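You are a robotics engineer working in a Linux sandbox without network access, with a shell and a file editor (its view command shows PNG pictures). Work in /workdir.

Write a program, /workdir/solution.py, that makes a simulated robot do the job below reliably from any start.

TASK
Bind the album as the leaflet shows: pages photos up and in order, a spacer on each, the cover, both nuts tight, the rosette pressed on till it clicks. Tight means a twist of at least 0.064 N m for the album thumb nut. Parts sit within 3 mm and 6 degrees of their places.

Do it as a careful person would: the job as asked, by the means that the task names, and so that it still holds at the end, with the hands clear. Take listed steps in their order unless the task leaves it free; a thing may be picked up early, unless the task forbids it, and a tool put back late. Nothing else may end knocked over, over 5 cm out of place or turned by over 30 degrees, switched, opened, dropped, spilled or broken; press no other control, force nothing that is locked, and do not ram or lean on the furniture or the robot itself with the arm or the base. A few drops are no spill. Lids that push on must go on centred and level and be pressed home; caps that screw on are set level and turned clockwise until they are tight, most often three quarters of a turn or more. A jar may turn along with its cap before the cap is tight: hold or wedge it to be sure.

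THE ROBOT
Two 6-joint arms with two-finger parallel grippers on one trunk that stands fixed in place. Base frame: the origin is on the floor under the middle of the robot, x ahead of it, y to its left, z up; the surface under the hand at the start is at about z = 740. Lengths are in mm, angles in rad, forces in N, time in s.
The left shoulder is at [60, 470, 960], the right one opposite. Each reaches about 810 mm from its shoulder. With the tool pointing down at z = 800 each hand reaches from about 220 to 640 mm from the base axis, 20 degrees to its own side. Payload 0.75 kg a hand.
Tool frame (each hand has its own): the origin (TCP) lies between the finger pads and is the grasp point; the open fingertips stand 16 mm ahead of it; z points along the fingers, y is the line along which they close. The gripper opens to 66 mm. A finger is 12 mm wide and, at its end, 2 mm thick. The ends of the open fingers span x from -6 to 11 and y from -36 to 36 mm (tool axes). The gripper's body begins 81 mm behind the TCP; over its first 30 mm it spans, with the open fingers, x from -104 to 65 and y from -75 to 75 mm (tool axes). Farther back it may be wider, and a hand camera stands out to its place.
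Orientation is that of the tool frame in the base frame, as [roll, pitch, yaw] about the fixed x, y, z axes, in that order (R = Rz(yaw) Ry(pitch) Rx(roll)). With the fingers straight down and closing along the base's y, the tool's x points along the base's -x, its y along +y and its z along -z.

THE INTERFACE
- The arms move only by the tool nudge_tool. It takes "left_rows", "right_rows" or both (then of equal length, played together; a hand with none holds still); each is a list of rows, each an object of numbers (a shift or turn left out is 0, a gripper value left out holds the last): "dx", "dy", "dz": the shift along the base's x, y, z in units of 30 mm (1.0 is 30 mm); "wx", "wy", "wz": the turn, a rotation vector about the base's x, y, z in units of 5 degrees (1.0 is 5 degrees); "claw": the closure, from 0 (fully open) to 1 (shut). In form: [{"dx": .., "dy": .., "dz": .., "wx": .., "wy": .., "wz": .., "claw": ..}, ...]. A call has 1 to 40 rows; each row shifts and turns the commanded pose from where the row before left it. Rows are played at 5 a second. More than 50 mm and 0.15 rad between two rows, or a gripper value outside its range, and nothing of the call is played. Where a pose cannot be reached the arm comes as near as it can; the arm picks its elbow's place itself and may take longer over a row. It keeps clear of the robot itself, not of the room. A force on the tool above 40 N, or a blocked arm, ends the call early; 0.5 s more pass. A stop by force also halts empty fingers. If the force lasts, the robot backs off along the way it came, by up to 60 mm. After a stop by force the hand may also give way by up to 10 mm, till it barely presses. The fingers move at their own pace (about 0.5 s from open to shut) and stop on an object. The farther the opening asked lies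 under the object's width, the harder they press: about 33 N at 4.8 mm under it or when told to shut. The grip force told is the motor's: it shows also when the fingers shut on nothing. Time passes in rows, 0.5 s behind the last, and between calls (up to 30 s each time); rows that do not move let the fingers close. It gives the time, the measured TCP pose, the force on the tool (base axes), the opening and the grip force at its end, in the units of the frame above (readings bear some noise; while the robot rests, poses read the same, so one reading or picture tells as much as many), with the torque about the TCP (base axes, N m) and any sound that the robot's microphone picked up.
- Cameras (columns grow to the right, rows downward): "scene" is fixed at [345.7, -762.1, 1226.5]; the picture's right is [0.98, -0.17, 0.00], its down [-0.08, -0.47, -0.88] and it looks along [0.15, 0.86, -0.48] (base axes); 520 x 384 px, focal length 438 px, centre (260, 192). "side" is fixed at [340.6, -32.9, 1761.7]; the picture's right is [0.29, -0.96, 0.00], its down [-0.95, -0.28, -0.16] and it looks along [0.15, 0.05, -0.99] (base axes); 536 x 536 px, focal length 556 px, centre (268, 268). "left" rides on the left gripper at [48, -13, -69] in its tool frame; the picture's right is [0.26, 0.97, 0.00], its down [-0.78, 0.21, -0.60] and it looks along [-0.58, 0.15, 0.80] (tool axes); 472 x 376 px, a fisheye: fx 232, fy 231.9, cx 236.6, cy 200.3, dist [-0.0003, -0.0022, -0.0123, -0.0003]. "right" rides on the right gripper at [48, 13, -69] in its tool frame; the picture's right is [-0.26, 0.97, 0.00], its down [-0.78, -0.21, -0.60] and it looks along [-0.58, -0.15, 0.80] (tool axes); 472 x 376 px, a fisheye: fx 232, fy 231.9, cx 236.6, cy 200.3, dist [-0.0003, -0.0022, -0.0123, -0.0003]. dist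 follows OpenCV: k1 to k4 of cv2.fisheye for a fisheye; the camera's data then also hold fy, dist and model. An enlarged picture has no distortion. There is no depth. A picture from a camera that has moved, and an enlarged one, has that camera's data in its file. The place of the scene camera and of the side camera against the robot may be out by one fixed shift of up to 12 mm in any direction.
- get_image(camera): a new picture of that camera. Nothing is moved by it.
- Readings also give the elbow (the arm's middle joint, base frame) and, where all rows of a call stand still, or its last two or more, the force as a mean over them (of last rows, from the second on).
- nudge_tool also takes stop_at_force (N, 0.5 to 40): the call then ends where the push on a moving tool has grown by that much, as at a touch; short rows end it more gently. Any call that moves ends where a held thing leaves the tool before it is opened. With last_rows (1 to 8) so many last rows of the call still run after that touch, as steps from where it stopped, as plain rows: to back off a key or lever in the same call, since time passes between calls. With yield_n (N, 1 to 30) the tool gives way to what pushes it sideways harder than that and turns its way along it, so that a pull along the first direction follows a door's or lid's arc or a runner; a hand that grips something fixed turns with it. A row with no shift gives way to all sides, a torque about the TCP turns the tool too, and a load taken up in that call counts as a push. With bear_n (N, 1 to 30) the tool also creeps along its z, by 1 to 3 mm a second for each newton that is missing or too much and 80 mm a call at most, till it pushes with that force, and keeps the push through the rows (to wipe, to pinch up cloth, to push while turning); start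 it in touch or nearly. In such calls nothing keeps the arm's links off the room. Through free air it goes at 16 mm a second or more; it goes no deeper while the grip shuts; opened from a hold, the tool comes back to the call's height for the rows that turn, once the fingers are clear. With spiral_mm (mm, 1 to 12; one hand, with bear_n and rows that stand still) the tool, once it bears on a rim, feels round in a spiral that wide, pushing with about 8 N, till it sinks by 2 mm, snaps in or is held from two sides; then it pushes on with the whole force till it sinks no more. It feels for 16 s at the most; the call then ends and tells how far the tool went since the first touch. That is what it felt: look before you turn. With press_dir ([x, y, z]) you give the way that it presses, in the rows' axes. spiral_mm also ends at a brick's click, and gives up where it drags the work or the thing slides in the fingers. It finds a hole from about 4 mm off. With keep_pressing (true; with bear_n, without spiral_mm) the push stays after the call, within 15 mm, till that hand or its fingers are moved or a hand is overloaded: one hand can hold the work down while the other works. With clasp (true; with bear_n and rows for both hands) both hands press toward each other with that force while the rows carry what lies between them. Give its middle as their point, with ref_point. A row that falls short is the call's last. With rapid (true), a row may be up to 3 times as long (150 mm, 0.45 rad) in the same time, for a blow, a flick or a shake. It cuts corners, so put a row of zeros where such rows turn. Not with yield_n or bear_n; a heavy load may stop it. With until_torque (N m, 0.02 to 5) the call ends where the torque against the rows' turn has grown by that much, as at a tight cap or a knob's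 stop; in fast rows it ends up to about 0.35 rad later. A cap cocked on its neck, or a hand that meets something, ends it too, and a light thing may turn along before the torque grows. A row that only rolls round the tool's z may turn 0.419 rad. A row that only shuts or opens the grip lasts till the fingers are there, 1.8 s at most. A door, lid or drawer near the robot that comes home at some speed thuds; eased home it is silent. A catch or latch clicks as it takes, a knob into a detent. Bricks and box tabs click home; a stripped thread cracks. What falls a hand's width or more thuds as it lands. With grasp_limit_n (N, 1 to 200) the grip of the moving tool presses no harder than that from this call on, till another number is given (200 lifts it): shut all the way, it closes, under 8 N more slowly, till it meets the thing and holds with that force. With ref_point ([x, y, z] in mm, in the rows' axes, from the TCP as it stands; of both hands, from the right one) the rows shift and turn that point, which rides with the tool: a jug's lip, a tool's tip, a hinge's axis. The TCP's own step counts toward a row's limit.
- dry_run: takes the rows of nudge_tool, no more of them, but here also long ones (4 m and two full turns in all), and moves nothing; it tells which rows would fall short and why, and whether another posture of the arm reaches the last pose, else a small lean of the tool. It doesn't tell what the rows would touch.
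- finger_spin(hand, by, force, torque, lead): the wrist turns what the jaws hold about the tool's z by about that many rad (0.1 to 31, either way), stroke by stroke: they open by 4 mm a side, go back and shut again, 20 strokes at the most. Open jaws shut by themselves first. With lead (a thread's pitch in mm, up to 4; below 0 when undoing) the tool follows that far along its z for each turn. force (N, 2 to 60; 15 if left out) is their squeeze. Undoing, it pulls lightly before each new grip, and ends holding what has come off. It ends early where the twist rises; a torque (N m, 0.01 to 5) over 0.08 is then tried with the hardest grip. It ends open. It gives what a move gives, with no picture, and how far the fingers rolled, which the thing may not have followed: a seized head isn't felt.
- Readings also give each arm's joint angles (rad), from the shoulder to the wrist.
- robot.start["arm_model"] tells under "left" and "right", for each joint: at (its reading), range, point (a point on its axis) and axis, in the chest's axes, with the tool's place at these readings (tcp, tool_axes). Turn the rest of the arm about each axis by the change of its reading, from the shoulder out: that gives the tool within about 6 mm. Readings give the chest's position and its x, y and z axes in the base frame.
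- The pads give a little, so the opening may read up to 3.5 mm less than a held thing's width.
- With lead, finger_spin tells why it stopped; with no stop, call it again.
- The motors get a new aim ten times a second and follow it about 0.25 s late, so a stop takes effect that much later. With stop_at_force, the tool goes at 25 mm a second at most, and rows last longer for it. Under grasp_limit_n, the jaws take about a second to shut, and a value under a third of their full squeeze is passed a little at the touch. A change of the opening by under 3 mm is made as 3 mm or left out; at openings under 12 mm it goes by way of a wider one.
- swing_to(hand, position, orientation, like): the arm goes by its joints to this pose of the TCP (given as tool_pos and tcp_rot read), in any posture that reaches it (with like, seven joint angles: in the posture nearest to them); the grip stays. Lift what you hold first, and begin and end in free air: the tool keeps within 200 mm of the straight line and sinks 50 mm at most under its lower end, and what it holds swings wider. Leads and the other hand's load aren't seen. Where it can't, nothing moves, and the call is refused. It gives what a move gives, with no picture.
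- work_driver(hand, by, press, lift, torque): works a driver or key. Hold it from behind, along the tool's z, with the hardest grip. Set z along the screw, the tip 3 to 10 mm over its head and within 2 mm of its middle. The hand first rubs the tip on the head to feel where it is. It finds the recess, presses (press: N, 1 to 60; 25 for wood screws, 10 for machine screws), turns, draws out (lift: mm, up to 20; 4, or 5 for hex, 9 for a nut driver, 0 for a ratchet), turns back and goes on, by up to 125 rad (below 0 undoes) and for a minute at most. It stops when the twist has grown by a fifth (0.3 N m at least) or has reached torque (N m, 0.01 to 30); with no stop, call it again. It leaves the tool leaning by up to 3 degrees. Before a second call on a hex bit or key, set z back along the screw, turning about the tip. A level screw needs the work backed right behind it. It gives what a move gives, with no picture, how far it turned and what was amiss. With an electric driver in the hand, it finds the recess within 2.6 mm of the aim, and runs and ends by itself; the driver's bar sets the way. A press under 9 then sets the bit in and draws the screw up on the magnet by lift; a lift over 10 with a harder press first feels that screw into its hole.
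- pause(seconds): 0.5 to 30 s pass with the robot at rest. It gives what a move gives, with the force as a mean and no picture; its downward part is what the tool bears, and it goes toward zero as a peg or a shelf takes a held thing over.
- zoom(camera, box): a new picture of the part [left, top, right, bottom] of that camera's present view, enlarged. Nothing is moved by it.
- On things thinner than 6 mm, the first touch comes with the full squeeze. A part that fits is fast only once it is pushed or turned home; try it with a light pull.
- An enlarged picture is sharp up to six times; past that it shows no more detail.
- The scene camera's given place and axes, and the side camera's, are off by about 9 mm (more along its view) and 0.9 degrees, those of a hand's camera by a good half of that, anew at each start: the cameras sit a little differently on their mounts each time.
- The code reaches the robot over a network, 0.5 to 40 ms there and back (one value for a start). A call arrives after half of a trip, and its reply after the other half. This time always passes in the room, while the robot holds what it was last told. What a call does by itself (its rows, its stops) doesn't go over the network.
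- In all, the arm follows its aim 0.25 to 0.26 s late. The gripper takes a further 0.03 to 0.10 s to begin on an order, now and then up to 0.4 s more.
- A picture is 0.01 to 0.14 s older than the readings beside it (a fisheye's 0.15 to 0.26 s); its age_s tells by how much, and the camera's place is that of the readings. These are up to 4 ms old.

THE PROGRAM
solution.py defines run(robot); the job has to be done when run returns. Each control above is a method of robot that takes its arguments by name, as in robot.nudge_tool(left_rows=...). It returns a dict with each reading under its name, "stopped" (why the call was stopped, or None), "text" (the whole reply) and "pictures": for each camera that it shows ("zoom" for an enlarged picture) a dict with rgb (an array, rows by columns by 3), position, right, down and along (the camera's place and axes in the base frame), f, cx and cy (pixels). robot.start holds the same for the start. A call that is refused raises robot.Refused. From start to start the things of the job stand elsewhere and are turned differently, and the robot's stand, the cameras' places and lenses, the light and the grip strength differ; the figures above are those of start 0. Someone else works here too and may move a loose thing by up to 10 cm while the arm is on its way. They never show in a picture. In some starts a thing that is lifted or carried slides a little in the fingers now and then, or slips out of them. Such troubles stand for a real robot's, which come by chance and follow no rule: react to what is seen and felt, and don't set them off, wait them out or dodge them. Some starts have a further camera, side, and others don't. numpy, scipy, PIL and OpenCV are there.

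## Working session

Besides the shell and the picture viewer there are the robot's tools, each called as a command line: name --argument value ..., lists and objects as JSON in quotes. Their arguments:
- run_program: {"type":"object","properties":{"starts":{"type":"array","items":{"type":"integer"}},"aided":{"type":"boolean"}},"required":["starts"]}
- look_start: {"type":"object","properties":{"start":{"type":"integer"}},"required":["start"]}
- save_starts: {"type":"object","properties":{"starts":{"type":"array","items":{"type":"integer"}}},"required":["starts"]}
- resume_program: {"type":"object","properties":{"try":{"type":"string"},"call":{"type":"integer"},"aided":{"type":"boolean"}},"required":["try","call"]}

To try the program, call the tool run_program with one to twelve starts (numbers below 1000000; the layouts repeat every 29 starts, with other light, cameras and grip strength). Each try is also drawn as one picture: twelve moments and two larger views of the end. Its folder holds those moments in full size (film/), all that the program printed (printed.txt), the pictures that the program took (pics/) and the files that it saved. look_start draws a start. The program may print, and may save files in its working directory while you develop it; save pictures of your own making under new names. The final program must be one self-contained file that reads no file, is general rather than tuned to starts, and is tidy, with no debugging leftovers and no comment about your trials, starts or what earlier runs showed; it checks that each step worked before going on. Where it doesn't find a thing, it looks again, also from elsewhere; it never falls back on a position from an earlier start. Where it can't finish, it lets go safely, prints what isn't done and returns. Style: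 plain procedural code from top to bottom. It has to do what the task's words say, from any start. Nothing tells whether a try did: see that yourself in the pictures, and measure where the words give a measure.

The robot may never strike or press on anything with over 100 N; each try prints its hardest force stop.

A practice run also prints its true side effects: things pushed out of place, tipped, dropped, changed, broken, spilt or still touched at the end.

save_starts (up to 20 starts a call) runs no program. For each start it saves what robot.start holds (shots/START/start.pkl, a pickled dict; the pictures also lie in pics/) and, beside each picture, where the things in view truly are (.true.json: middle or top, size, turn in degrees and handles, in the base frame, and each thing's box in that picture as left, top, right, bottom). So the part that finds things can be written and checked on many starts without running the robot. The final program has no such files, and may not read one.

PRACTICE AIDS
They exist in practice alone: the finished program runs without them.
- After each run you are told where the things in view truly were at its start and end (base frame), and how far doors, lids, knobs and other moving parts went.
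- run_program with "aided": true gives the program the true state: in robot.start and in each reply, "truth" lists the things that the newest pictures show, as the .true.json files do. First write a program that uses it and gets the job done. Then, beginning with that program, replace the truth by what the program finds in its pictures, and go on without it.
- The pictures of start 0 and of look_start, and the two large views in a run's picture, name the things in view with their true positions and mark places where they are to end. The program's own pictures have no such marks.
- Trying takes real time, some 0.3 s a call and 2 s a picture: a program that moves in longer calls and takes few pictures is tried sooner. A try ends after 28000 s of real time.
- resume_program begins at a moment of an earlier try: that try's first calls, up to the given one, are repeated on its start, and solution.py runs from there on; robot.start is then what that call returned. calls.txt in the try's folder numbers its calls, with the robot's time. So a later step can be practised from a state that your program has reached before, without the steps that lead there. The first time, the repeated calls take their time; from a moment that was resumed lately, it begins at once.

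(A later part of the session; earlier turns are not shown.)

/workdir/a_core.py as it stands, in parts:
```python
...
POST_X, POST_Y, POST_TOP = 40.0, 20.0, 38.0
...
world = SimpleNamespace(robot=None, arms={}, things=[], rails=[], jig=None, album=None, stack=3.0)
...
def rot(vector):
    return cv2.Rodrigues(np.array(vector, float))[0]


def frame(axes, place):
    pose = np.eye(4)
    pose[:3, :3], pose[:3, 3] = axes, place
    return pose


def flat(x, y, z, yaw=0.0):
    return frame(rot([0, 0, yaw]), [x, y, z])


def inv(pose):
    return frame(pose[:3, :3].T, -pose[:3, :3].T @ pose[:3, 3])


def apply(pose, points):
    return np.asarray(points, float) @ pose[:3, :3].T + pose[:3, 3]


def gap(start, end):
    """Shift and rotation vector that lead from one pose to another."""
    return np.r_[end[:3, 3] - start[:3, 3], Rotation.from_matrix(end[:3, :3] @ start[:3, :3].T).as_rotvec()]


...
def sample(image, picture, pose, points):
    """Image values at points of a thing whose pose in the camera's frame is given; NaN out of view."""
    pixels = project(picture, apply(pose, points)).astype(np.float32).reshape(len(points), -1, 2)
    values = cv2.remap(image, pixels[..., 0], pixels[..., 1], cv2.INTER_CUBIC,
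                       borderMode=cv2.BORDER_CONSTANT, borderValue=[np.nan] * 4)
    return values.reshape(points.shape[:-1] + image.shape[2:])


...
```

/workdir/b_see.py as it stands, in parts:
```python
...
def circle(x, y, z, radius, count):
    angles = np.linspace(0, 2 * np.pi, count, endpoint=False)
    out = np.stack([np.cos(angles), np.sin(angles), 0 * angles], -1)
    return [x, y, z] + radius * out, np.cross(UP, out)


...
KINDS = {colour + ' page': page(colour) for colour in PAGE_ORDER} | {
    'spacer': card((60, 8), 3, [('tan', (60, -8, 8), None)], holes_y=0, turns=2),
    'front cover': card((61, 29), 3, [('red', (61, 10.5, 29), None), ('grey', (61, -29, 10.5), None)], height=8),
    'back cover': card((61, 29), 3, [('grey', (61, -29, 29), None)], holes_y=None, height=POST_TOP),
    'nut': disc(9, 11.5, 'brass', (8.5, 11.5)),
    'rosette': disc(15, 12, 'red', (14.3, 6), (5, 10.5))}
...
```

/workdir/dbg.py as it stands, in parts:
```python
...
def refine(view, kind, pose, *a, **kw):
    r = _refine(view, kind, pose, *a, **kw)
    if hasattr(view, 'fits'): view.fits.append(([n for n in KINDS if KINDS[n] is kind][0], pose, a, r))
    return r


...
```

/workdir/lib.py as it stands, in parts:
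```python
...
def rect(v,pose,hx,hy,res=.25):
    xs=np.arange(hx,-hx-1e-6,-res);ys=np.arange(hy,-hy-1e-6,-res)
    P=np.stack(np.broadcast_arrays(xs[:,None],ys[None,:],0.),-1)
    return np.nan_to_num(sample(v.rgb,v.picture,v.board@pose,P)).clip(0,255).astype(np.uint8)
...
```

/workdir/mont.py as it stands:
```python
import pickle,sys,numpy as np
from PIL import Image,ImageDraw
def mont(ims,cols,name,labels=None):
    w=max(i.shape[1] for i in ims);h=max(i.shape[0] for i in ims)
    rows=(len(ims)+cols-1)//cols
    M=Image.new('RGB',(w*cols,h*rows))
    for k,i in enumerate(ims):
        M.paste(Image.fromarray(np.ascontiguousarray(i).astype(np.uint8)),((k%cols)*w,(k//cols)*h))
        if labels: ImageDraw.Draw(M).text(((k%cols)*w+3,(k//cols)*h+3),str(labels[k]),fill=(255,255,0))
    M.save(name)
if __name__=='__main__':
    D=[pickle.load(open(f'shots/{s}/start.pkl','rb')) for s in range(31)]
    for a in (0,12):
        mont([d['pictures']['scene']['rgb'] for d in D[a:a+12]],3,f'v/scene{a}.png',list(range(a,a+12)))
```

```bash
cd /workdir && cat d_work.py dbg.py lib.py
```

```text
# ------------------------------------------------------------ looking round

def park(arm):
    if not arm.parked:
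        travel(arm, base_pose(arm) @ leaning([320, arm.side * 290, BOARD_HEIGHT + 110], 0, 5), 100, opening=66)
        arm.parked = True


def call_up(arm):
    """Gives one arm the whole board."""
    for other in world.arms.values():
        if other is not arm:
            park(other)
    arm.parked = False


def overlaps(pose, thing):
    return (abs(apply(inv(thing.pose), pose[:3, 3])[:2]) < thing.kind.half + 3).all()


def settled(kind, pose):
    """A fitted pose made level, and put on the board or the table where it must lie on it."""
    x, y, z = pose[:3, 3]
    beyond = (abs(pose[:2, 3]) - BOARD_HALF).max()
    if kind.round:
        z = 0 if beyond < 0 else TABLE if beyond > kind.half[0] + 1 else TABLE / 2
    elif z < floor_under(pose) + 2.5:
        z = floor_under(pose)
    return flat(x, y, z, heading(pose))


def take_stock(view):
    """Looks for all things whose place is not known."""
    for name, kind in KINDS.items():
        missing = [thing for thing in world.things if thing.kind is kind and thing.pose is None]
        plane = flat(*inv(view.board)[:2, 3], 0 if kind.round or name == 'back cover' else 5)
        for score, pose in search(view, kind, plane, 330) if missing else ():
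            taken = any(overlaps(pose, thing) for thing in world.things if thing.pose is not None)
            if missing and score > 0.45 and not taken and (abs(pose[:2, 3]) < BOARD_HALF + (150, 110)).all():
                pose, quality = refine(view, kind, pose, 3, 0.03)
                print('  found', name, round(score, 2), round(quality, 2), pose[:3, 3].round(1), np.degrees(heading(pose)).round())
                if score > 0.55 and quality > 0.6:
                    missing.pop(0).pose = settled(kind, pose)


def survey():
    """Looks from one place after another till every thing has been seen."""
    for x, y, lean in ((380, 260, 40), (380, -50, 40), (380, -290, 40), (540, -280, 33), (280, -120, 25),
                       (540, 240, 33), (300, -340, 20), (300, 120, 25), (500, -60, 33)):
        if all(thing.pose is not None for thing in world.things):
            return
        arm = world.arms['left' if y > 0 else 'right']
        poses = [base_pose(arm) @ leaning([x, y, BOARD_HEIGHT + 160], yaw, lean - less)
                 for yaw in (0, -0.3, -0.6) for less in (0, 10, 20)]
        call_up(arm)
        travel(arm, next(pose for pose in poses if strain(arm, pose) < 3), 160, opening=66)
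        take_stock(look(arm))
    raise Trouble('not found: ' + ', '.join(thing.name for thing in world.things if thing.pose is None))


def sight(view, thing):
    """Finds a thing in a close view, where it was or else anywhere. True if it has kept its place."""
    others = [other for other in world.things if other is not thing and other.pose is not None]
    for score, pose in search(view, thing.kind, thing.pose, 20, any_turn=False):
        pose, quality = refine(view, thing.kind, pose, 3, 0.04)
        print('  sight', thing.name, round(score, 2), round(quality, 2), (gap(thing.pose, pose) * K).round(1))
        if score > 0.4 and quality > 0.6:
            thing.pose = settled(thing.kind, pose)
            return True
    print('  MOVED', thing.name)
    thing.pose = None
    take_stock(view)
    return False


# ------------------------------------------------------ taking and leaving

def holding(arm, kind):
    return abs(arm.opening - 2 * kind.half[1] + 1) < 4


def pick(arm, thing, hold):
    """Takes a thing, if it still lies where it was last seen."""
    kind = thing.kind
    call_up(arm)
    travel(arm, raised(grasp_pose(kind, thing.pose, hold), 22), opening=66)
    if not sight(look(arm), thing):
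        return False
    goal = grasp_pose(kind, thing.pose, hold)
    glide(arm, raised(goal, 6), opening=opening_for(kind))
    for _ in range(3):
        glide(arm, goal, 3, free=False)
        miss = gap(tip_pose(arm), goal)
        if miss[2] > -1.1 and np.linalg.norm(miss[:2]) < 2.5:
            break
    grip(arm, 0, GRIP)
    print('  pick', thing.name, (miss * K).round(1), (gap(tip_pose(arm), goal) * K).round(1), arm.opening)
    if not holding(arm, kind):
        grip(arm, opening_for(kind))
        return False
    x, _, z = apply(inv(thing.pose @ flat(0, 0, 0, hold[2])), tip_pose(arm)[:3, 3])
    arm.held = inv(flat(0, 0, 0, hold[2]) @ leaning([x, 0, z], 0, hold[0]))
    return True


def measure_hold(arm, thing):
    """Looks how the thing sits in the fingers. False if it is not there as it should be."""
    view = look(arm)
    pose, quality = refine(view, thing.kind, view.tip @ arm.held, 1, (0.015, 0.015 if thing.kind.round else 0.06))
    print('  hold', round(quality, 2), (gap(np.eye(4), inv(view.tip @ arm.held) @ pose) * K).round(1), arm.opening)
    if quality < 0.6 or not holding(arm, thing.kind):
        return False
    arm.held = inv(view.tip) @ pose
    return True


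def lowest_finger(tip):
    return apply(tip, [[-4.9, 0, 0], [4.9, 0, 0]])[:, 2].min()


def let_go(arm, thing, pose):
    """Lowers the held thing till it or the fingers are just above a level pose, and opens them."""
    goal = pose @ inv(arm.held)
    glide(arm, raised(goal, max(pose[2, 3] - lowest_finger(goal), 0) + 1), free=False)
    print('  release', (gap(pose, tip_pose(arm) @ arm.held) * K).round(1))
    grip(arm, min(2 * thing.kind.half[1] + 8, 66))
    arm.held, thing.pose = None, pose


def put_down(arm, thing, spot):
    travel(arm, raised(spot @ inv(arm.held), 14))
    let_go(arm, thing, spot)


# ---------------------------------------------------------------- the stack

def layer_pose(kind, height):
    """Where a flat part belongs when its underside is at this height."""
    return world.album @ flat(0, POST_Y - kind.holes_y, height)


def hole_miss(arm, kind, goal):
    holes = [[side * POST_X, kind.holes_y, 0] for side in (1, -1)]
    return apply(tip_pose(arm) @ arm.held, holes) - apply(goal, holes)


def thread(arm, thing, turn):
    """Brings the held part's holes over the posts and lowers it onto them. True once it is on both."""
    kind = thing.kind
    travel(arm, layer_pose(kind, POST_TOP + 14) @ turn @ inv(arm.held))
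    for dx, dy in ((0, 0), (0, 0), (0, 1.2), (0, -1.2), (1.2, 0), (-1.2, 0), (0, 0)):
        if not measure_hold(arm, thing):
            return False
        goal = flat(dx, dy, 0) @ layer_pose(kind, POST_TOP) @ turn
        for _ in range(5):
            glide(arm, raised(goal, 5) @ inv(arm.held), 3)
            miss = hole_miss(arm, kind, goal)
            print('  above', miss.round(1).tolist())
            if np.linalg.norm(miss[:, :2], axis=1).max() < 0.8 and miss[:, 2].min() > 1:
                break
        glide(arm, raised(goal, -6.5) @ inv(arm.held), 3, free=False)
        if not measure_hold(arm, thing):
            return False
        miss = hole_miss(arm, kind, goal)
        print('  in', miss.round(1).tolist())
        if miss[:, 2].max() < -3 and abs(miss[:, :2]).max() < 3:
            return True
        glide(arm, raised(goal, 12) @ inv(arm.held))
    return False


def look_at_album(arm, kind, height):
    """Checks that a flat part lies on top of the album, and takes the album's place from it."""
    travel(arm, raised(tip_pose(arm), 58 - tip_pose(arm)[2, 3]), 50, opening=66)
    expected = layer_pose(kind, height)
    pose, quality = refine(look(arm), kind, expected, 2, 0.03)
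    miss = gap(expected, pose)
    print('  seated', round(quality, 2), (miss * K).round(1))
    if quality < 0.55 or abs(miss[:3]).max() > 4 or abs(miss[3:]).max() > 0.06:
        return False
    world.album = flat(*pose[:2, 3], 0, heading(pose)) @ flat(0, kind.holes_y - POST_Y, 0)
    return True


def stack_up(thing):
    """Threads one flat part onto the posts."""
    kind = thing.kind
    for _ in range(8):
        survey()
        seat = layer_pose(kind, world.stack)
        arm, hold, thing.pose, spot = plan(
            thing, lambda arm, hold: best_turn(arm, kind, raised(seat, 4), hold, None)[0])
        if not pick(arm, thing, hold):
            continue
        if spot is not None:
            put_down(arm, thing, spot)
            continue
        turn = inv(raised(seat, 4)) @ best_turn(arm, kind, raised(seat, 4), hold, None)[1]
        if not thread(arm, thing, turn):
            raise Trouble('thread')
        let_go(arm, thing, layer_pose(kind, max(world.stack, 7)) @ turn)
        if not look_at_album(arm, kind, world.stack):
            raise Trouble('seat')
        thing.bound, thing.pose = True, seat
        world.stack += kind.edges[0][0, 2]
        return
    raise Trouble('the %s could not be threaded' % thing.name)


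def prepare(robot):
    world.robot = robot
    world.arms = {name: make_arm(robot.start, name) for name in ('right', 'left')}
    note(robot.start)
    for arm in world.arms.values():
        set_up(arm)
        if arm.name == 'right':
            park(arm)
    names = ['back cover'] + [name for colour in PAGE_ORDER for name in (colour + ' page', 'spacer')]
    world.things = [SimpleNamespace(name=name, kind=KINDS[name], pose=None, bound=False)
                    for name in names + ['front cover', 'nut', 'nut', 'rosette']]
    survey()
    for thing in world.things[1:12]:
        x, y = (52, 24) if thing.name == 'spacer' else (30, 20)
        world.rails += [(thing.pose @ flat(side * x, 0, 0), (2, y), 7) for side in (1, -1)]
    spacers = [thing for thing in world.things if thing.name == 'spacer']
    for thing, pose in zip(spacers, sorted((thing.pose for thing in spacers), key=lambda pose: abs(pose[1, 3]))):
        thing.pose = pose
    back, arm = world.things[0], world.arms['left']
    back.pose = flat(*back.pose[:2, 3], 0, np.arctan(np.tan(heading(back.pose))))
    call_up(arm)
    travel(arm, back.pose @ leaning([-10, 10, 60], -0.4, 36))
    if not sight(look(arm), back):
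        raise Trouble('back')
    back.bound = True
    world.album = world.jig = flat(*back.pose[:2, 3], 0, heading(back.pose))


def assemble():
    for thing in world.things[1:12]:
        if not thing.bound:
            stack_up(thing)


def run(robot):
    prepare(robot)
    assemble()


import pickle, time, traceback, copy, os
np.set_printoptions(suppress=True, linewidth=200, precision=2)
K = np.array([1, 1, 1, 1000, 1000, 1000])
REC, VIEWS, STATES = [], [], {}


class Proxy:
    def __init__(s, robot):
        s.r = robot; s.start = robot.start; s.Refused = robot.Refused; s.n = 0

    def __getattr__(s, k):
        f = getattr(s.r, k)
        def g(**kw):
            r = f(**kw); s.n += 1
            REC.append((k, kw, r))
            t = r.get('text', '')
            if r.get('stopped') or r.get('sound') or 'sound' in t or 'short' in t or 'heard' in t:
                print('   [call %d %s] %s' % (s.n, k, ' | '.join(l for l in t.split('\n') if not l.startswith(('left_', 'right_', 'chest', 'clock')))[:400]))
            return r
        return g


def checkpoint(tag):
    d = {k: v for k, v in vars(world).items() if k != 'robot'}
    STATES[world.robot.n] = pickle.dumps(d)
    print('CHECKPOINT', tag, 'call', world.robot.n)


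def _wrap(name):
    f = globals()[name]
    def g(*a, **kw):
        r = f(*a, **kw); checkpoint(name + ' ' + getattr(a[0], 'name', '') if a and name != 'prepare' else name); return r
    globals()[name] = g


for _n in ('prepare', 'stack_up', 'screw_on', 'press_on'):
    if _n in globals(): _wrap(_n)
_locate, _refine = locate, refine
def locate(arm, picture):
    v = _locate(arm, picture); v.n = world.robot.n; v.arm = arm.name; v.fits = []; VIEWS.append(v); return v
def refine(view, kind, pose, *a, **kw):
    r = _refine(view, kind, pose, *a, **kw)
    if hasattr(view, 'fits'): view.fits.append(([n for n in KINDS if KINDS[n] is kind][0], pose, a, r))
    return r


_run = run
def run(robot):
    t0 = time.time()
    p = Proxy(robot)
    try:
        if 'RESUME' in globals():
            vars(world).update(pickle.loads(pickle.load(open('/workdir/runs/%s/states.pkl' % RESUME[0], 'rb'))[RESUME[1]]))
            world.robot = p; p.n = RESUME[1]
            for t in world.things: t.kind = KINDS[t.name]
            globals()[RESUME[2]]()
        else:
            _run(p)
    except Exception:
        print(traceback.format_exc()[-900:])
    print('calls', p.n, 'real', round(time.time() - t0))
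    for v in VIEWS: v.rgb = v.rgb.astype(np.float16)
    pickle.dump(dict(start=robot.start, rec=REC, views=VIEWS), open('rec.pkl', 'wb'))
    pickle.dump(STATES, open('states.pkl', 'wb'))
import pickle,time,sys
exec(open('/workdir/a_core.py').read()+open('/workdir/b_see.py').read()+open('/workdir/c_plan.py').read())
from mont import mont
np.set_printoptions(suppress=True,linewidth=200,precision=2)
K=np.array([1,1,1,1000,1000,1000])
def rect(v,pose,hx,hy,res=.25):
    xs=np.arange(hx,-hx-1e-6,-res);ys=np.arange(hy,-hy-1e-6,-res)
    P=np.stack(np.broadcast_arrays(xs[:,None],ys[None,:],0.),-1)
    return np.nan_to_num(sample(v.rgb,v.picture,v.board@pose,P)).clip(0,255).astype(np.uint8)
def draw(v,kind,pose,res=.25,m=12):
    z=kind.edges[0][0,2];hx,hy=kind.half+m
    I=rect(v,pose@flat(0,0,z),hx,hy,res)
    cam=inv(v.board@pose)[:3,3]
    for p in kind.edges[0]:
        p=cam+(p-cam)*(z-cam[2])/(p[2]-cam[2]);I[int(round((hx-p[0])/res)),int(round((hy-p[1])/res))]=(0,255,255)
    return I
def old(run):
    X=pickle.load(open(f'runs/{run}/rec.pkl','rb'))['extra'];g={}
    for e in X:
        v=e[2]
        if not hasattr(v,'locked'): continue
        raw=v.picture['rgb'].astype(np.float32)
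        g.setdefault(e[1],np.nansum(v.rgb,(0,1))/raw.sum((0,1)))
        v.rgb=without_fingers(SimpleNamespace(opening=v.opening,mount=inv(v.tip)@inv(v.board)),v.picture,raw*g[e[1]])
    return [e for e in X if hasattr(e[2],'locked')]
```

```bash
cd /workdir && ls runs runs/016_start1 && cat runs/016_start1/printed.txt | tail -70; cat mont.py; cat jj.py; cat vv.py
```

```text
runs:
003_start0
004_start0
005_start0
006_start0
007_start0
008_start1
008_start13
008_start2
008_start5
009_start2
010_start2
011_start2
012_start2
013_start1
014_start1
015_start27
015_start6
016_start1

runs/016_start1:
calls.txt
film
film.png
pics
printed.txt
rec.pkl
solution.py
states.pkl
  seated 0.97 [ 0.3 -0.3  0.6 -0.4  1.3 -5.2]
CHECKPOINT stack_up red page call 54
  plan spacer 7.4 right (31, 0, 0) 0.0 (array([-216., -172.,   -6.]), np.float64(-52.0))
  sight spacer 0.7 1.0 [-0.  -0.  -0.2  1.3 -3.2 -1.4]
  pick spacer [-1.4  1.5 -0.9  6.2 -3.9  7.5] [-1.8  0.8 -0.9  5.2  1.4  1.6] 15.2
  release [-0.2  0.2  3.6  3.7  1.3  0.4]
  plan spacer 0.2 left (31, 0, 0) -52.0 None
  sight spacer 0.74 1.0 [-1.4 -2.4  0.4  4.4 -2.2 -5.3]
  pick spacer [-1.   0.  -1.5 14.2  8.4  4.3] [-1.1  0.3 -2.2 17.   6.6  2.7] 15.2
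  locate left 284 0.9 0.1 [-1.8  3.7 -3.9  7.7  7.7 -0.1]
  hold 0.85 [ 0.4  0.1 -0.1 -1.6 -1.  -2.7] 15.2
  above [[-1.1, 1.7, 0.9], [-1.1, 1.4, 1.7]]
  above [[0.1, 0.8, 2.6], [0.1, 0.7, 2.8]]
  above [[-0.4, 1.6, 2.9], [-0.4, 1.2, 3.3]]
  above [[-1.1, 1.3, 1.2], [-1.1, 1.4, 1.6]]
  above [[-0.3, 0.6, 2.6], [-0.3, 0.7, 2.6]]
  hold 0.91 [-0.3  0.2  1.   0.2  1.6 -0.8] 15.2
  in [[1.1, -0.2, -0.9], [1.1, -0.2, -1.3]]
  hold 0.86 [ 0.2 -0.1  0.1 -2.5  5.9 -0.3] 15.2
  above [[-0.9, -0.2, 2.8], [-0.9, -0.1, 3.3]]
  above [[0.6, -0.8, 7.8], [0.6, -0.6, 7.6]]
  above [[-1.3, 0.3, 1.1], [-1.3, 0.4, 1.7]]
  above [[0.1, -0.7, 9.0], [0.1, -0.8, 9.0]]
  hold 0.73 [ 0.1 -0.  -0.1  0.3  2.   0.3] 15.2
  in [[-0.2, 1.3, -7.4], [-0.2, 1.2, -7.1]]
  release [-0.7  0.4 -0.9  5.4  3.2  0.5]
  seated 0.97 [-0.4 -0.3  0.  -2.8  9.8 -5.4]
CHECKPOINT stack_up spacer call 92
  plan cream page 0.0 left (31, 0, 0) -0.0 None
  sight cream page 0.73 0.96 [ 1.1 -0.5 -2.2 -1.8  0.3  1.7]
  pick cream page [ 0.3  0.8  0.5 11.2  9.8  3.2] [-0.3  0.4 -0.1  7.5 12.9  5.8] 55.4
  hold 0.88 [0.2 0.2 0.3 5.8 6.9 7.8] 55.4
  above [[-1.3, 1.6, 2.4], [-1.3, 1.3, 3.7]]
  above [[0.0, 0.6, 5.8], [0.0, 0.3, 6.5]]
  hold 0.97 [ 0.1 -0.   0.   0.6  1.9 -0.3] 55.4
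  in [[-0.1, 1.2, -6.5], [-0.1, 0.6, -5.7]]
  release [-0.6  1.   2.8 17.5 13.2  4.3]
  seated 0.98 [-0.5  1.3  0.3 -2.6  4.1  3.1]
CHECKPOINT stack_up cream page call 107
  plan spacer 6.6 right (31, -12, 0) 0.0 (array([-125.,  -64.,    0.]), np.float64(0.0))
  sight spacer 0.83 1.0 [ 0.1  0.   0.1  5.6  1.6 -2.2]
  pick spacer [-0.4  1.4  0.8 -1.1  0.9  0.8] [-0.8  1.   0.5 -2.5  3.  -0. ] 15.2
  release [ 0.7 -0.5  4.3 -4.5 -2.7 -2.3]
  plan spacer 0.3 left (31, -12, 0) 0.0 None
  sight spacer 0.8 1.0 [ 0.6 -0.5 -0.3 -0.6 -5.4  1.6]
  pick spacer [-0.   0.5 -1.9  6.   8.4  8.6] [-0.1 -0.7 -1.4  6.   8.7 10.6] 15.2
  hold 0.91 [ 0.5  0.3 -1.1 -0.4 84.3 -0.6] 14.8
  above [[0.7, -0.9, 4.4], [0.7, -0.7, 4.3]]
  above [[0.3, 0.2, 7.9], [0.3, -0.1, 7.8]]
  hold 0.88 [ 0.4  0.2 -0.1 -2.  16.5 -2.6] 14.8
  in [[0.4, -0.3, -5.5], [0.4, 0.0, -4.2]]
  release [ 2.1 -0.6  7.4 -4.  -8.9  0.4]
  seated 0.62 [-6.  -0.5 -0.1 -3.   8.7  1.4]
Traceback (most recent call last):
  File "solution.py", line 1098, in run
    _run(p)
    ~~~~^^^
  File "solution.py", line 1038, in run
    assemble()
    ~~~~~~~~^^
  File "solution.py", line 1033, in assemble
    stack_up(thing)
    ~~~~~~~~^^^^^^^
  File "solution.py", line 1072, in g
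    r = f(*a, **kw); checkpoint(name + ' ' + getattr(a[0], 'name', '') if a and name != 'prepare' else name); return r
  File "solution.py", line 995, in stack_up
    raise Trouble('seat')
<run_path>.Trouble: seat

calls 134 real 337
import pickle,sys,numpy as np
from PIL import Image,ImageDraw
def mont(ims,cols,name,labels=None):
    w=max(i.shape[1] for i in ims);h=max(i.shape[0] for i in ims)
    rows=(len(ims)+cols-1)//cols
    M=Image.new('RGB',(w*cols,h*rows))
    for k,i in enumerate(ims):
        M.paste(Image.fromarray(np.ascontiguousarray(i).astype(np.uint8)),((k%cols)*w,(k//cols)*h))
        if labels: ImageDraw.Draw(M).text(((k%cols)*w+3,(k//cols)*h+3),str(labels[k]),fill=(255,255,0))
    M.save(name)
if __name__=='__main__':
    D=[pickle.load(open(f'shots/{s}/start.pkl','rb')) for s in range(31)]
    for a in (0,12):
        mont([d['pictures']['scene']['rgb'] for d in D[a:a+12]],3,f'v/scene{a}.png',list(range(a,a+12)))
import sys,pickle
from a_core import *
np.set_printoptions(suppress=True,linewidth=200,precision=1)
D=pickle.load(open(sys.argv[1]+'/rec.pkl','rb'));a,b=int(sys.argv[2]),int(sys.argv[3])
for n in('left','right'): world.arms[n]=make_arm(D['start'],n)
note(D['start']);cmd={}
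for i,(k,kw,r) in enumerate(D['rec'],1):
    if k=='swing_to': cmd[kw['hand']]=frame(Rotation.from_euler('xyz',kw['orientation']).as_matrix(),kw['position'])
    if 'left_joint angles' not in r: continue
    q0={n:x.q for n,x in world.arms.items()};note(r)
    for n,arm in world.arms.items():
        rows=kw.get(n+'_rows')
        if rows:
            A=[]
            for x in rows:
                cmd[n]=shifted(cmd[n],np.r_[[x.get(c,0)*30 for c in('dx','dy','dz')],[np.radians(x.get(c,0)*5) for c in('wx','wy','wz')]]);A.append(inverse(arm,cmd[n]))
            if a<=i<=b: print(i,n[0],len(rows),r['clock'],'dq',(arm.q-q0[n])*1e3,'lag',(arm.q-A[max(-2,-len(A))])*1e3,'off centre',(arm.q-A[-1])*1e3,r[n+'_force'])
from a_core import *
from mont import *
np.set_printoptions(suppress=True,linewidth=200,precision=2)
def rect(v,pose,hx,hy,res=.25,ticks=True):
    xs=np.arange(hx,-hx-1e-6,-res);ys=np.arange(hy,-hy-1e-6,-res)
    P=np.stack(np.broadcast_arrays(xs[:,None],ys[None,:],0.),-1)
    I=np.nan_to_num(sample(v.rgb,v.picture,v.board@pose,P)).clip(0,255).astype(np.uint8)
    if ticks:
        for x in range(-int(hx)//10*10,int(hx)+1,10):
            for y in range(-int(hy)//10*10,int(hy)+1,10):
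                cv2.circle(I,(int((hy-y)/res),int((hx-x)/res)),1,(0,255,255) if x or y else (255,0,255),-1)
    return I
```

```bash
cd /workdir && cat > t17.py <<'E'
from lib import *
X=pickle.load(open('runs/016_start1/rec.pkl','rb'))
V=X['views']
print([(v.n,v.arm,[f[0] for f in v.fits][:2]) for v in V if v.n>107])
ims=[v.picture['rgb'] for v in V if v.n>107]
import cv2
ims=ims[-6:]
rows=[np.concatenate(ims[i:i+3],1) for i in (0,3)]
cv2.imwrite('v/a.png',np.concatenate(rows,0)[:,:,::-1])
E
python3 t17.py
```

```text
[(110, 'right', ['spacer']), (119, 'left', ['spacer']), (126, 'left', ['spacer']), (130, 'left', ['spacer']), (134, 'left', ['spacer'])]Traceback (most recent call last):
  File "/workdir/t17.py", line 9, in <module>
    cv2.imwrite('v/a.png',np.concatenate(rows,0)[:,:,::-1])
                          ~~~~~~~~~~~~~~^^^^^^^^
ValueError: all the input array dimensions except for the concatenation axis must match exactly, but along dimension 1, the array at index 0 has size 1416 and the array at index 1 has size 944
```

```bash
cd /workdir && cat > t17.py <<'E'
from lib import *
X=pickle.load(open('runs/016_start1/rec.pkl','rb'))
V=[v for v in X['views'] if v.n>115]
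mont([v.picture['rgb'] for v in V],2,'v/a.png',[v.n for v in V])
E
python3 t17.py; ls runs/016_start1/film
```

```text
00_0s.png
01_20s.png
02_39s.png
03_62s.png
04_83s.png
05_107s.png
06_132s.png
07_163s.png
08_198s.png
09_235s.png
10_286s.png
11_320s.png
```

View /workdir/v/a.png

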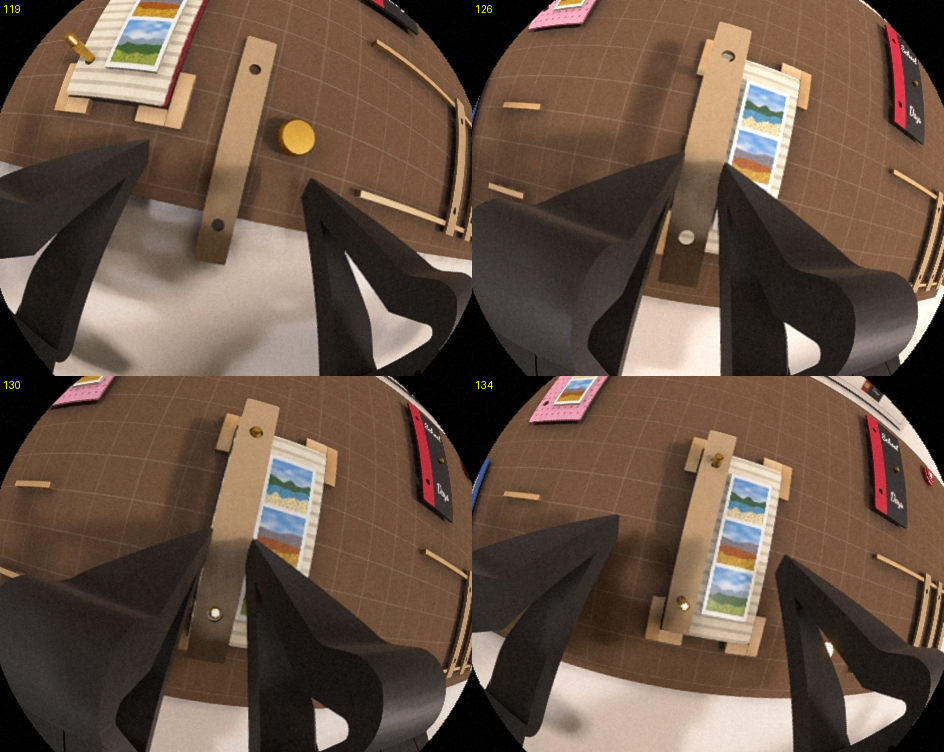

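View /workdir/runs/016_start1/film.png

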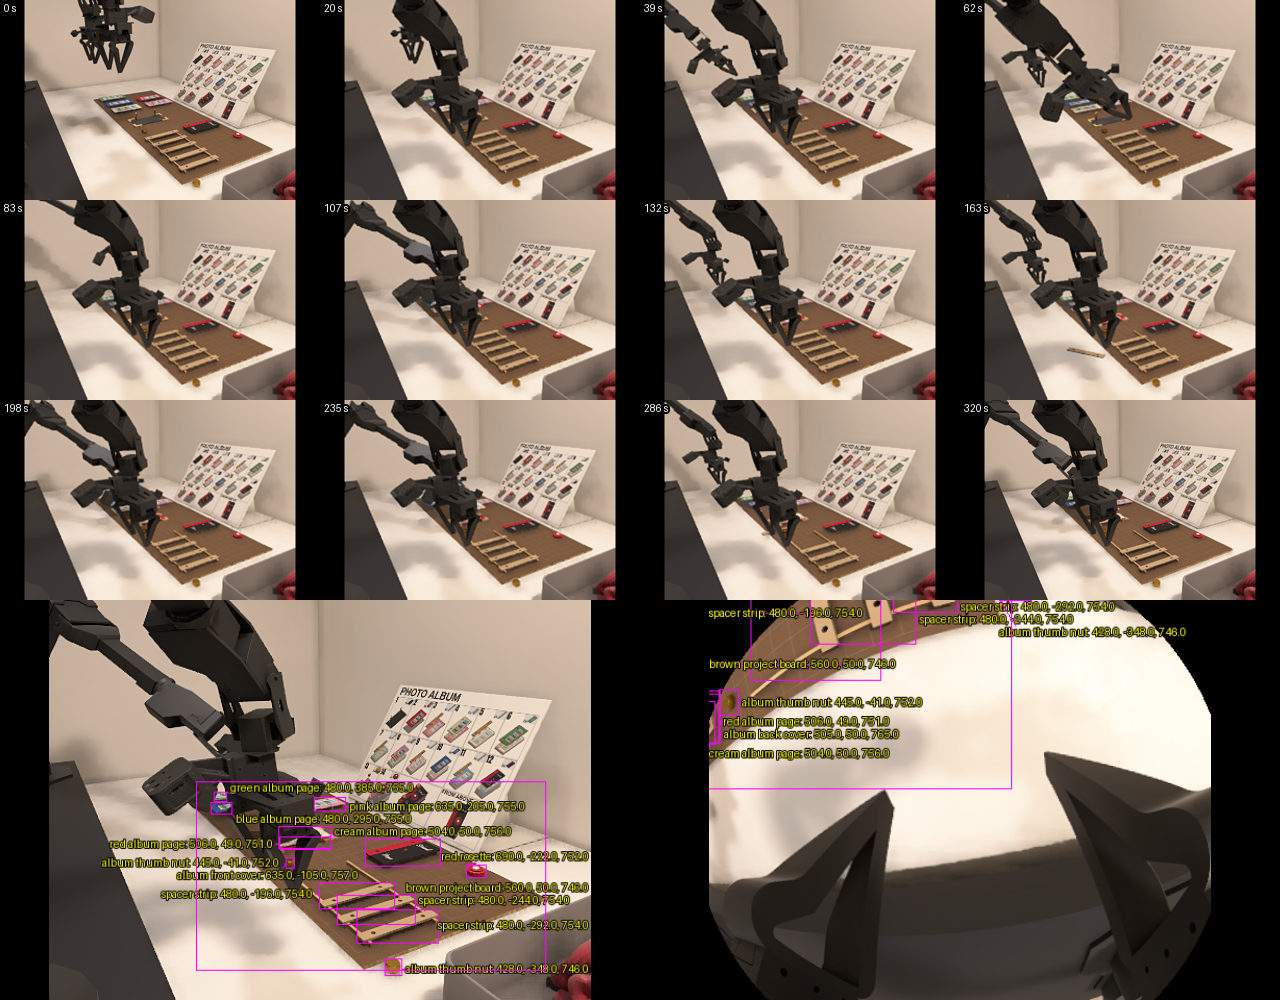

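```bash
cd /workdir && python3 jj.py runs/016_start1 119 134; cat > t17.py <<'E'
from lib import *
X=pickle.load(open('runs/016_start1/rec.pkl','rb'))
V={v.n:v for v in X['views']}
v=V[134]
name,pose,a,r=v.fits[0]
print(pose[:3,3],r)
for z,p in((0,0),(5,0),(10,0),(10,-.15),(10,.15),(10,-.2),(6,-.15)):
    q=pose@frame(rot([0,p,0]),[0,0,z]);r=refine(v,KINDS[name],q,4,(0.03,0.1));print(z,p,(gap(pose,r[0])*K).round(1),r[1])
mont([rect(v,pose@flat(0,0,3+z),80,40,.25).transpose(1,0,2) for z in (0,10)],1,'v/a.png')
E
python3 t17.py
```

```text
120 l 9 294.3 dq [ -0.1  28.5   2.2 -11.7 -34.7  20. ] lag [  2.2   6.6   4.9   9.    5.1 -11. ] off centre [ 2.2 24.2  4.9  6.   3.  -5.6] [2.3, -3.7, -1.4]
121 l 7 296.4 dq [ -0.1   7.4   0.6 -10.3 -11.8  12.1] lag [ 2.2  3.6  3.3  6.   6.2 -9.3] off centre [ 2.2 21.3  3.3  2.8  3.9 -3.6] [1.3, -4.1, 4.2]
122 l 5 297.9 dq [ 0.1 -0.4  2.1 -3.9 -4.5 -5.3] lag [  2.4   3.5   4.8   2.3   2.3 -14.9] off centre [ 2.4 21.1  4.8 -0.9  0.1 -9.2] [-0.3, 0.1, 2.7]
123 l 5 299.4 dq [ 0.6 -0.5  1.4 -3.9 -0.7 10.6] lag [ 3.1  3.9  4.1 -3.8  1.7 -5.4] off centre [ 3.1 21.5  4.1 -3.8  1.7  0.3] [3.1, -5.3, 1.0]
124 l 2 301.4 dq [-1.4 -3.5  9.4 -3.  -6.5  1.7] lag [ 1.7 18.  13.4 -6.7 -4.9  2. ] off centre [ 1.7 18.  13.4 -6.7 -4.9  2. ] [2.1, -2.5, 0.7]
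125 l 24 306.7 dq [-197.7 -202.3  218.    35.7  -90.6 -184.9] lag [4.4 4.7 9.5 0.9 3.4 2.9] off centre [ 2.1 22.1 20.2 -2.4  1.1  8.3] [1.5, -1.5, -1.9]
127 l 8 309.0 dq [  25.4   10.5   42.  -168.4  -55.3  169.4] lag [-0.7 10.7 -4.5  3.6  3.5 -5.9] off centre [ 1.8 27.9  2.6  0.6  1.3 -1.1] [2.9, -4.3, -1.1]
128 l 5 310.5 dq [ 0.1 -7.9  1.9  4.9  6.9 -0.2] lag [ 1.5 35.4  8.5 -2.2  0.2  8. ] off centre [ 1.5 18.3  8.5  0.9  2.4  3. ] [0.9, -1.0, 0.0]
129 l 12 313.5 dq [ -0.6  23.7   3.6 -22.1 -23.   19. ] lag [ 1.   2.8 10.2  1.7 -0.1 -9. ] off centre [ 1.  20.  10.2 -1.3 -2.3 -4. ] [-0.5, 1.4, -1.3]
131 l 11 316.4 dq [  5.4  37.5   2.3 -74.7 -23.4  83.9] lag [-2.  -3.8  8.6 -2.9  3.5 -0.4] off centre [ 0.5 13.6  8.6 -6.   1.1  4.7] [-2.0, 3.4, 2.8]
132 l 2 317.3 dq [ 0.1  0.3 -0.8  4.   0.2 -0.4] lag [ 0.6 13.9  7.9 -2.   1.4  4.4] off centre [ 0.6 13.9  7.9 -2.   1.4  4.4] [-2.3, 3.6, 1.3]
133 l 12 320.2 dq [ -0.  -80.3   2.8  66.8  53.2 -86.5] lag [ 1.7  3.1  8.4  7.2  5.7 -5.5] off centre [ 1.7 20.   8.4  4.2  3.6 -0.7] [-0.5, 0.9, -1.2]
[-55.95  20.77  10.  ] (array([[  1.  ,  -0.  ,   0.01, -61.92],
       [  0.  ,   1.  ,   0.  ,  20.22],
       [ -0.01,  -0.  ,   1.  ,   9.89],
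       [  0.  ,   0.  ,   0.  ,   1.  ]]), np.float64(0.625))Traceback (most recent call last):
  File "/workdir/t17.py", line 8, in <module>
    q=pose@frame(rot([0,p,0]),[0,0,z]);r=refine(v,KINDS[name],q,4,(0.03,0.1));print(z,p,(gap(pose,r[0])*K).round(1),r[1])
                                         ~~~~~~^^^^^^^^^^^^^^^^^^^^^^^^^^^^^^
  File "<string>", line 650, in refine
  File "<string>", line 330, in profiles
  File "<string>", line 321, in sample
cv2.error: OpenCV(4.12.0) /io/opencv/modules/imgproc/src/imgwarp.cpp:1807: error: (-215:Assertion failed) ifunc != 0 in function 'remap'
```

View /workdir/v/a.png

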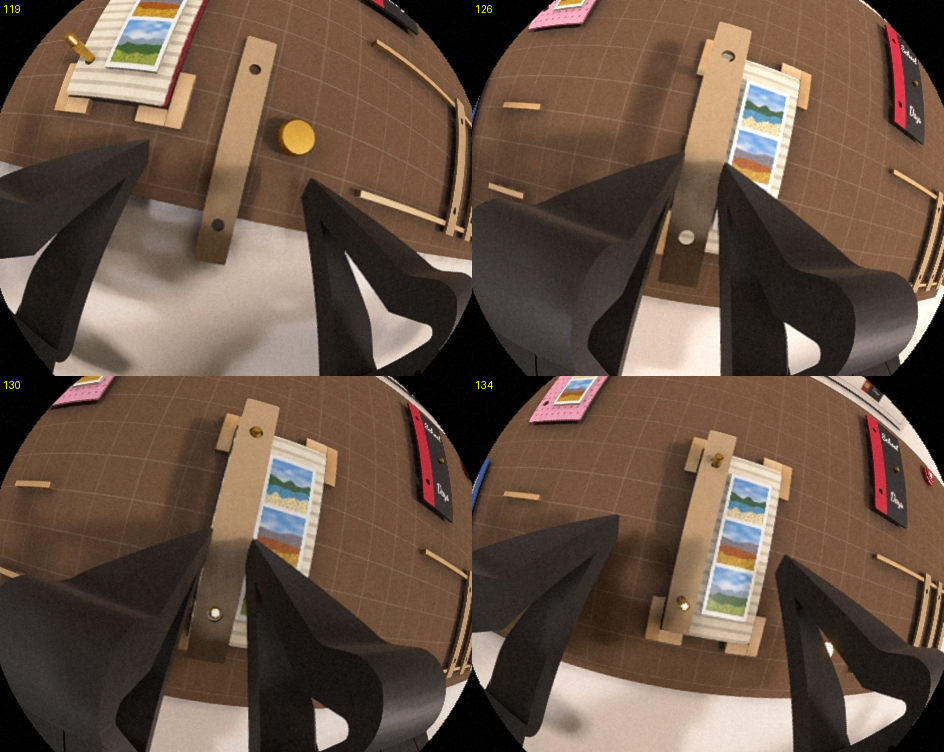

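```bash
cd /workdir && cat >> lib.py <<'E'
def load(run):
    X=pickle.load(open(f'runs/{run}/rec.pkl','rb'))
    for v in X['views']: v.rgb=v.rgb.astype(np.float32)
    return X,{v.n:v for v in X['views']}
E
cat > t17.py <<'E'
from lib import *
X,V=load('016_start1')
v=V[134]
name,pose,a,r=v.fits[0]
for z,p in((0,0),(5,0),(10,0),(10,-.15),(10,.15),(10,-.2),(6,-.15)):
    q=pose@frame(rot([0,p,0]),[0,0,z]);r=refine(v,KINDS[name],q,4,(0.03,0.1));print(z,p,(gap(pose,r[0])*K).round(1),r[1])
mont([rect(v,pose@flat(0,0,3+z),80,40,.25).transpose(1,0,2) for z in (0,10)],1,'v/a.png')
E
python3 t17.py
```

```text
0 0 [-5.9 -0.5 -0.  -2.6 12.3  1.4] 0.625
5 0 [  1.   -0.6   2.4  -6.3 -60.4   0.8] 0.6590909090909091
10 0 [   1.2   -0.4   10.9   -5.2 -161.3   -0.7] 0.9545454545454546
10 -0.15 [   1.1   -0.4   10.9   -5.4 -163.1   -0.6] 0.9545454545454546
10 0.15 [ -0.9  -0.3  10.8  -0.2 204.1   0.4] 0.5909090909090909
10 -0.2 [   1.1   -0.4   10.9   -5.5 -163.9   -0.5] 0.9545454545454546
6 -0.15 [   1.9   -0.5    9.3   -2.8 -171.     0.5] 0.8863636363636364
```

View /workdir/v/a.png

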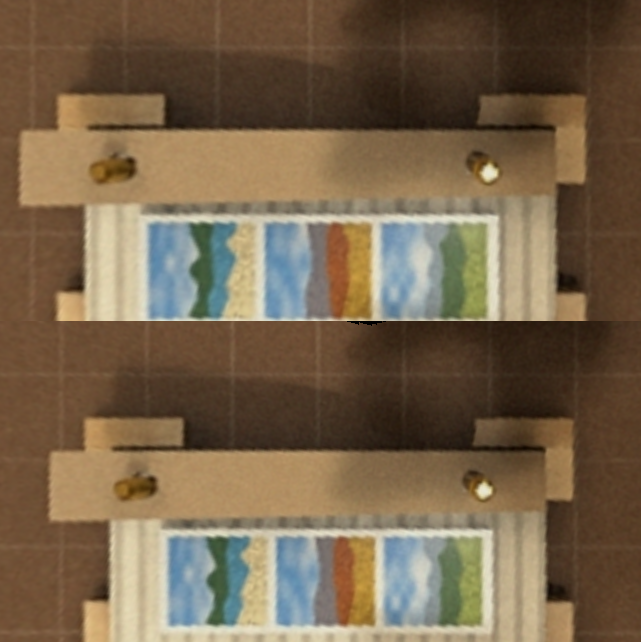

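```bash
cd /workdir && cat > t17.py <<'E'
from lib import *
X,V=load('016_start1')
S=pickle.load(open('runs/016_start1/states.pkl','rb'))
A=pickle.loads(S[37])['album'];print(A[:3,3])
ims=[]
for n in (37,54,92,107,134):
    v=V[n];print(inv(v.board@A)[:3,3])
    ims.append(np.concatenate([rect(v,A@flat(s*40,20,38),12,12,.1) for s in (1,-1)],0))
    for k in (0,1): cv2.circle(ims[-1],(120,120+241*k),20,(0,255,255),1)
mont(ims,5,'v/a.png')
E
python3 t17.py
```

```text
[-55.23   0.09   0.  ]
[-16.75  21.62 147.85]
[ -2.57   6.97 149.45]
[ -2.08  28.07 145.91]
[ -3.71   8.88 146.75]
[-25.03  28.96 147.68]
```

View /workdir/v/a.png

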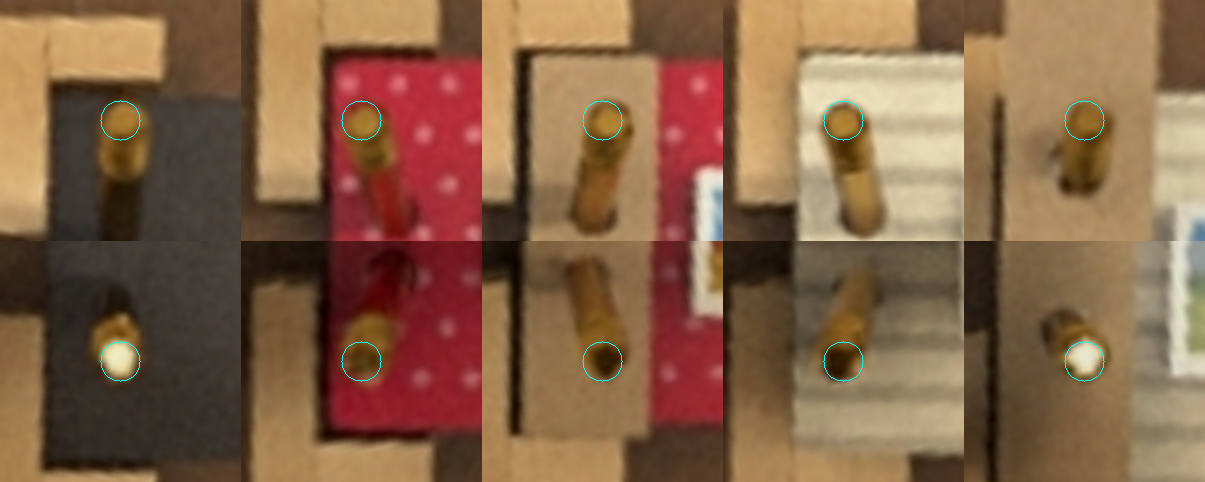

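```bash
cd /workdir && cat >> b_see.py <<'E'


def find_post(view, side):
    """The middle of a post's brass tip, looked for near where it was: (place, score)."""
    plane = world.album @ flat(side * POST_X, POST_Y, POST_TOP)
    camera = inv(view.board @ plane)[:3, 3]
    points = np.moveaxis(np.mgrid[-12:12.1:0.2, -12:12.1:0.2, 0:1][..., 0], 0, -1)
    red, green, blue = np.moveaxis(sample(view.rgb, view.picture, view.board @ plane, points), -1, 0) + 8
    brass = np.maximum(np.clip((green / blue - 1.5) / 0.4, 0, 1), np.clip((np.minimum(red, green) - 215) / 25, 0, 1))
    patch = points[25:-25, 25:-25, :2]
    distances = [np.linalg.norm(patch - camera[:2] * depth / (camera[2] + depth), axis=-1) - radius
                 for depth, radius in [(0, 1.8)] + [(depth, 2.4) for depth in range(2, 20)]]
    inner, outer = np.min(distances[:4], 0) < 0, (np.min(distances[:4], 0) < 1.5) & (np.min(distances, 0) > 0)
    weights = (inner / inner.sum() - outer / outer.sum()).astype(np.float32)
    scores = cv2.matchTemplate(np.nan_to_num(brass, nan=0.2).astype(np.float32), weights, cv2.TM_CCORR)
    at = np.unravel_index(scores.argmax(), scores.shape)
    return apply(plane, np.r_[(np.array(at) - 25) * 0.2, 0]), scores[at]
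E
cat > t17.py <<'E'
from lib import *
X,V=load('016_start1')
S=pickle.load(open('runs/016_start1/states.pkl','rb'))
A=world.album=pickle.loads(S[37])['album'];print(A[:3,3])
for n,v in V.items():
    r=[find_post(v,s) for s in (1,-1)]
    print(n,inv(v.board@A)[:3,3].round(),[((apply(inv(A),p)[:2]-[s*40,20]).round(1).tolist(),round(float(sc),2)) for (p,sc),s in zip(r,(1,-1))])
E
python3 t17.py
```

```text
[-55.23   0.09   0.  ]
6 [ -96. -153.  282.] [([-3.0, -0.4], 0.34), ([-4.0, -5.0], 0.39)]
17 [-95.  49. 275.] [([1.4, -0.4], 0.66), ([0.0, 0.4], 0.66)]
23 [-146.  212.  246.] [([-4.4, 5.0], 0.54), ([-1.0, 2.2], 0.78)]
26 [-149. -104.  255.] [([0.0, 0.6], 0.52), ([0.6, 0.8], 0.55)]
28 [-149. -345.  257.] [([-4.6, -4.0], 0.42), ([-2.8, -1.8], 0.48)]
30 [  24. -333.  256.] [([2.6, -5.0], 0.41), ([-5.0, -5.0], -0.0)]
32 [-225. -178.  253.] [([-5.0, -5.0], -0.0), ([-3.4, -0.6], 0.4)]
35 [ 26. 188. 247.] [([0.4, 3.2], 0.72), ([-5.0, -5.0], -0.0)]
37 [-17.  22. 148.] [([0.2, -0.4], 0.77), ([1.8, 0.4], 0.61)]
39 [129. 252. 118.] [([-3.6, 3.2], 0.0), ([-5.0, -5.0], 0.0)]
44 [ -2.  11. 141.] [([-1.0, 4.4], 0.0), ([-5.0, 3.6], 0.02)]
50 [ -4.   8. 121.] [([-0.2, -0.6], 0.91), ([0.4, -0.2], 0.87)]
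54 [ -3.   7. 149.] [([-0.2, -0.4], 0.91), ([0.2, -0.2], 0.91)]
57 [ -26. -160.  129.] [([0.4, 1.0], 0.52), ([-0.2, -0.6], 0.49)]
66 [-158. -164.  106.] [([-5.0, -5.0], 0.0), ([-5.0, -5.0], -0.0)]
73 [ -3.  30. 139.] [([5.0, -0.4], 0.02), ([-0.8, 4.4], 0.07)]
80 [ -2.  28. 129.] [([3.6, -1.6], 0.33), ([-0.8, 0.0], 0.43)]
82 [ -3.  29. 136.] [([0.6, -0.2], 0.11), ([4.0, 2.2], 0.06)]
88 [ -3.  28. 122.] [([0.6, 0.2], 0.89), ([0.4, -0.2], 0.71)]
92 [ -2.  28. 146.] [([0.2, -0.8], 0.94), ([0.2, -0.2], 0.89)]
94 [-29. 166. 119.] [([0.2, -1.4], 0.72), ([0.4, 2.6], 0.67)]
99 [ -2.   6. 140.] [([-3.0, -1.0], 0.33), ([-5.0, -2.0], 0.0)]
103 [ -3.   8. 120.] [([-0.4, -0.4], 0.87), ([0.2, 0.0], 0.83)]
107 [ -4.   9. 147.] [([-0.6, 0.0], 0.73), ([0.2, 0.6], 0.92)]
110 [ -40. -210.  128.] [([-5.0, -5.0], 0.0), ([-0.2, 1.2], 0.37)]
119 [-86. -54. 112.] [([-5.0, -5.0], 0.0), ([0.0, 0.4], 0.72)]
126 [-18.  32. 139.] [([3.8, 2.4], 0.1), ([2.6, 2.6], 0.0)]
130 [-24.  29. 124.] [([0.0, 0.0], 0.83), ([-0.0, 0.6], 0.28)]
134 [-25.  29. 148.] [([0.2, -0.6], 0.89), ([1.2, 0.6], 0.49)]
```

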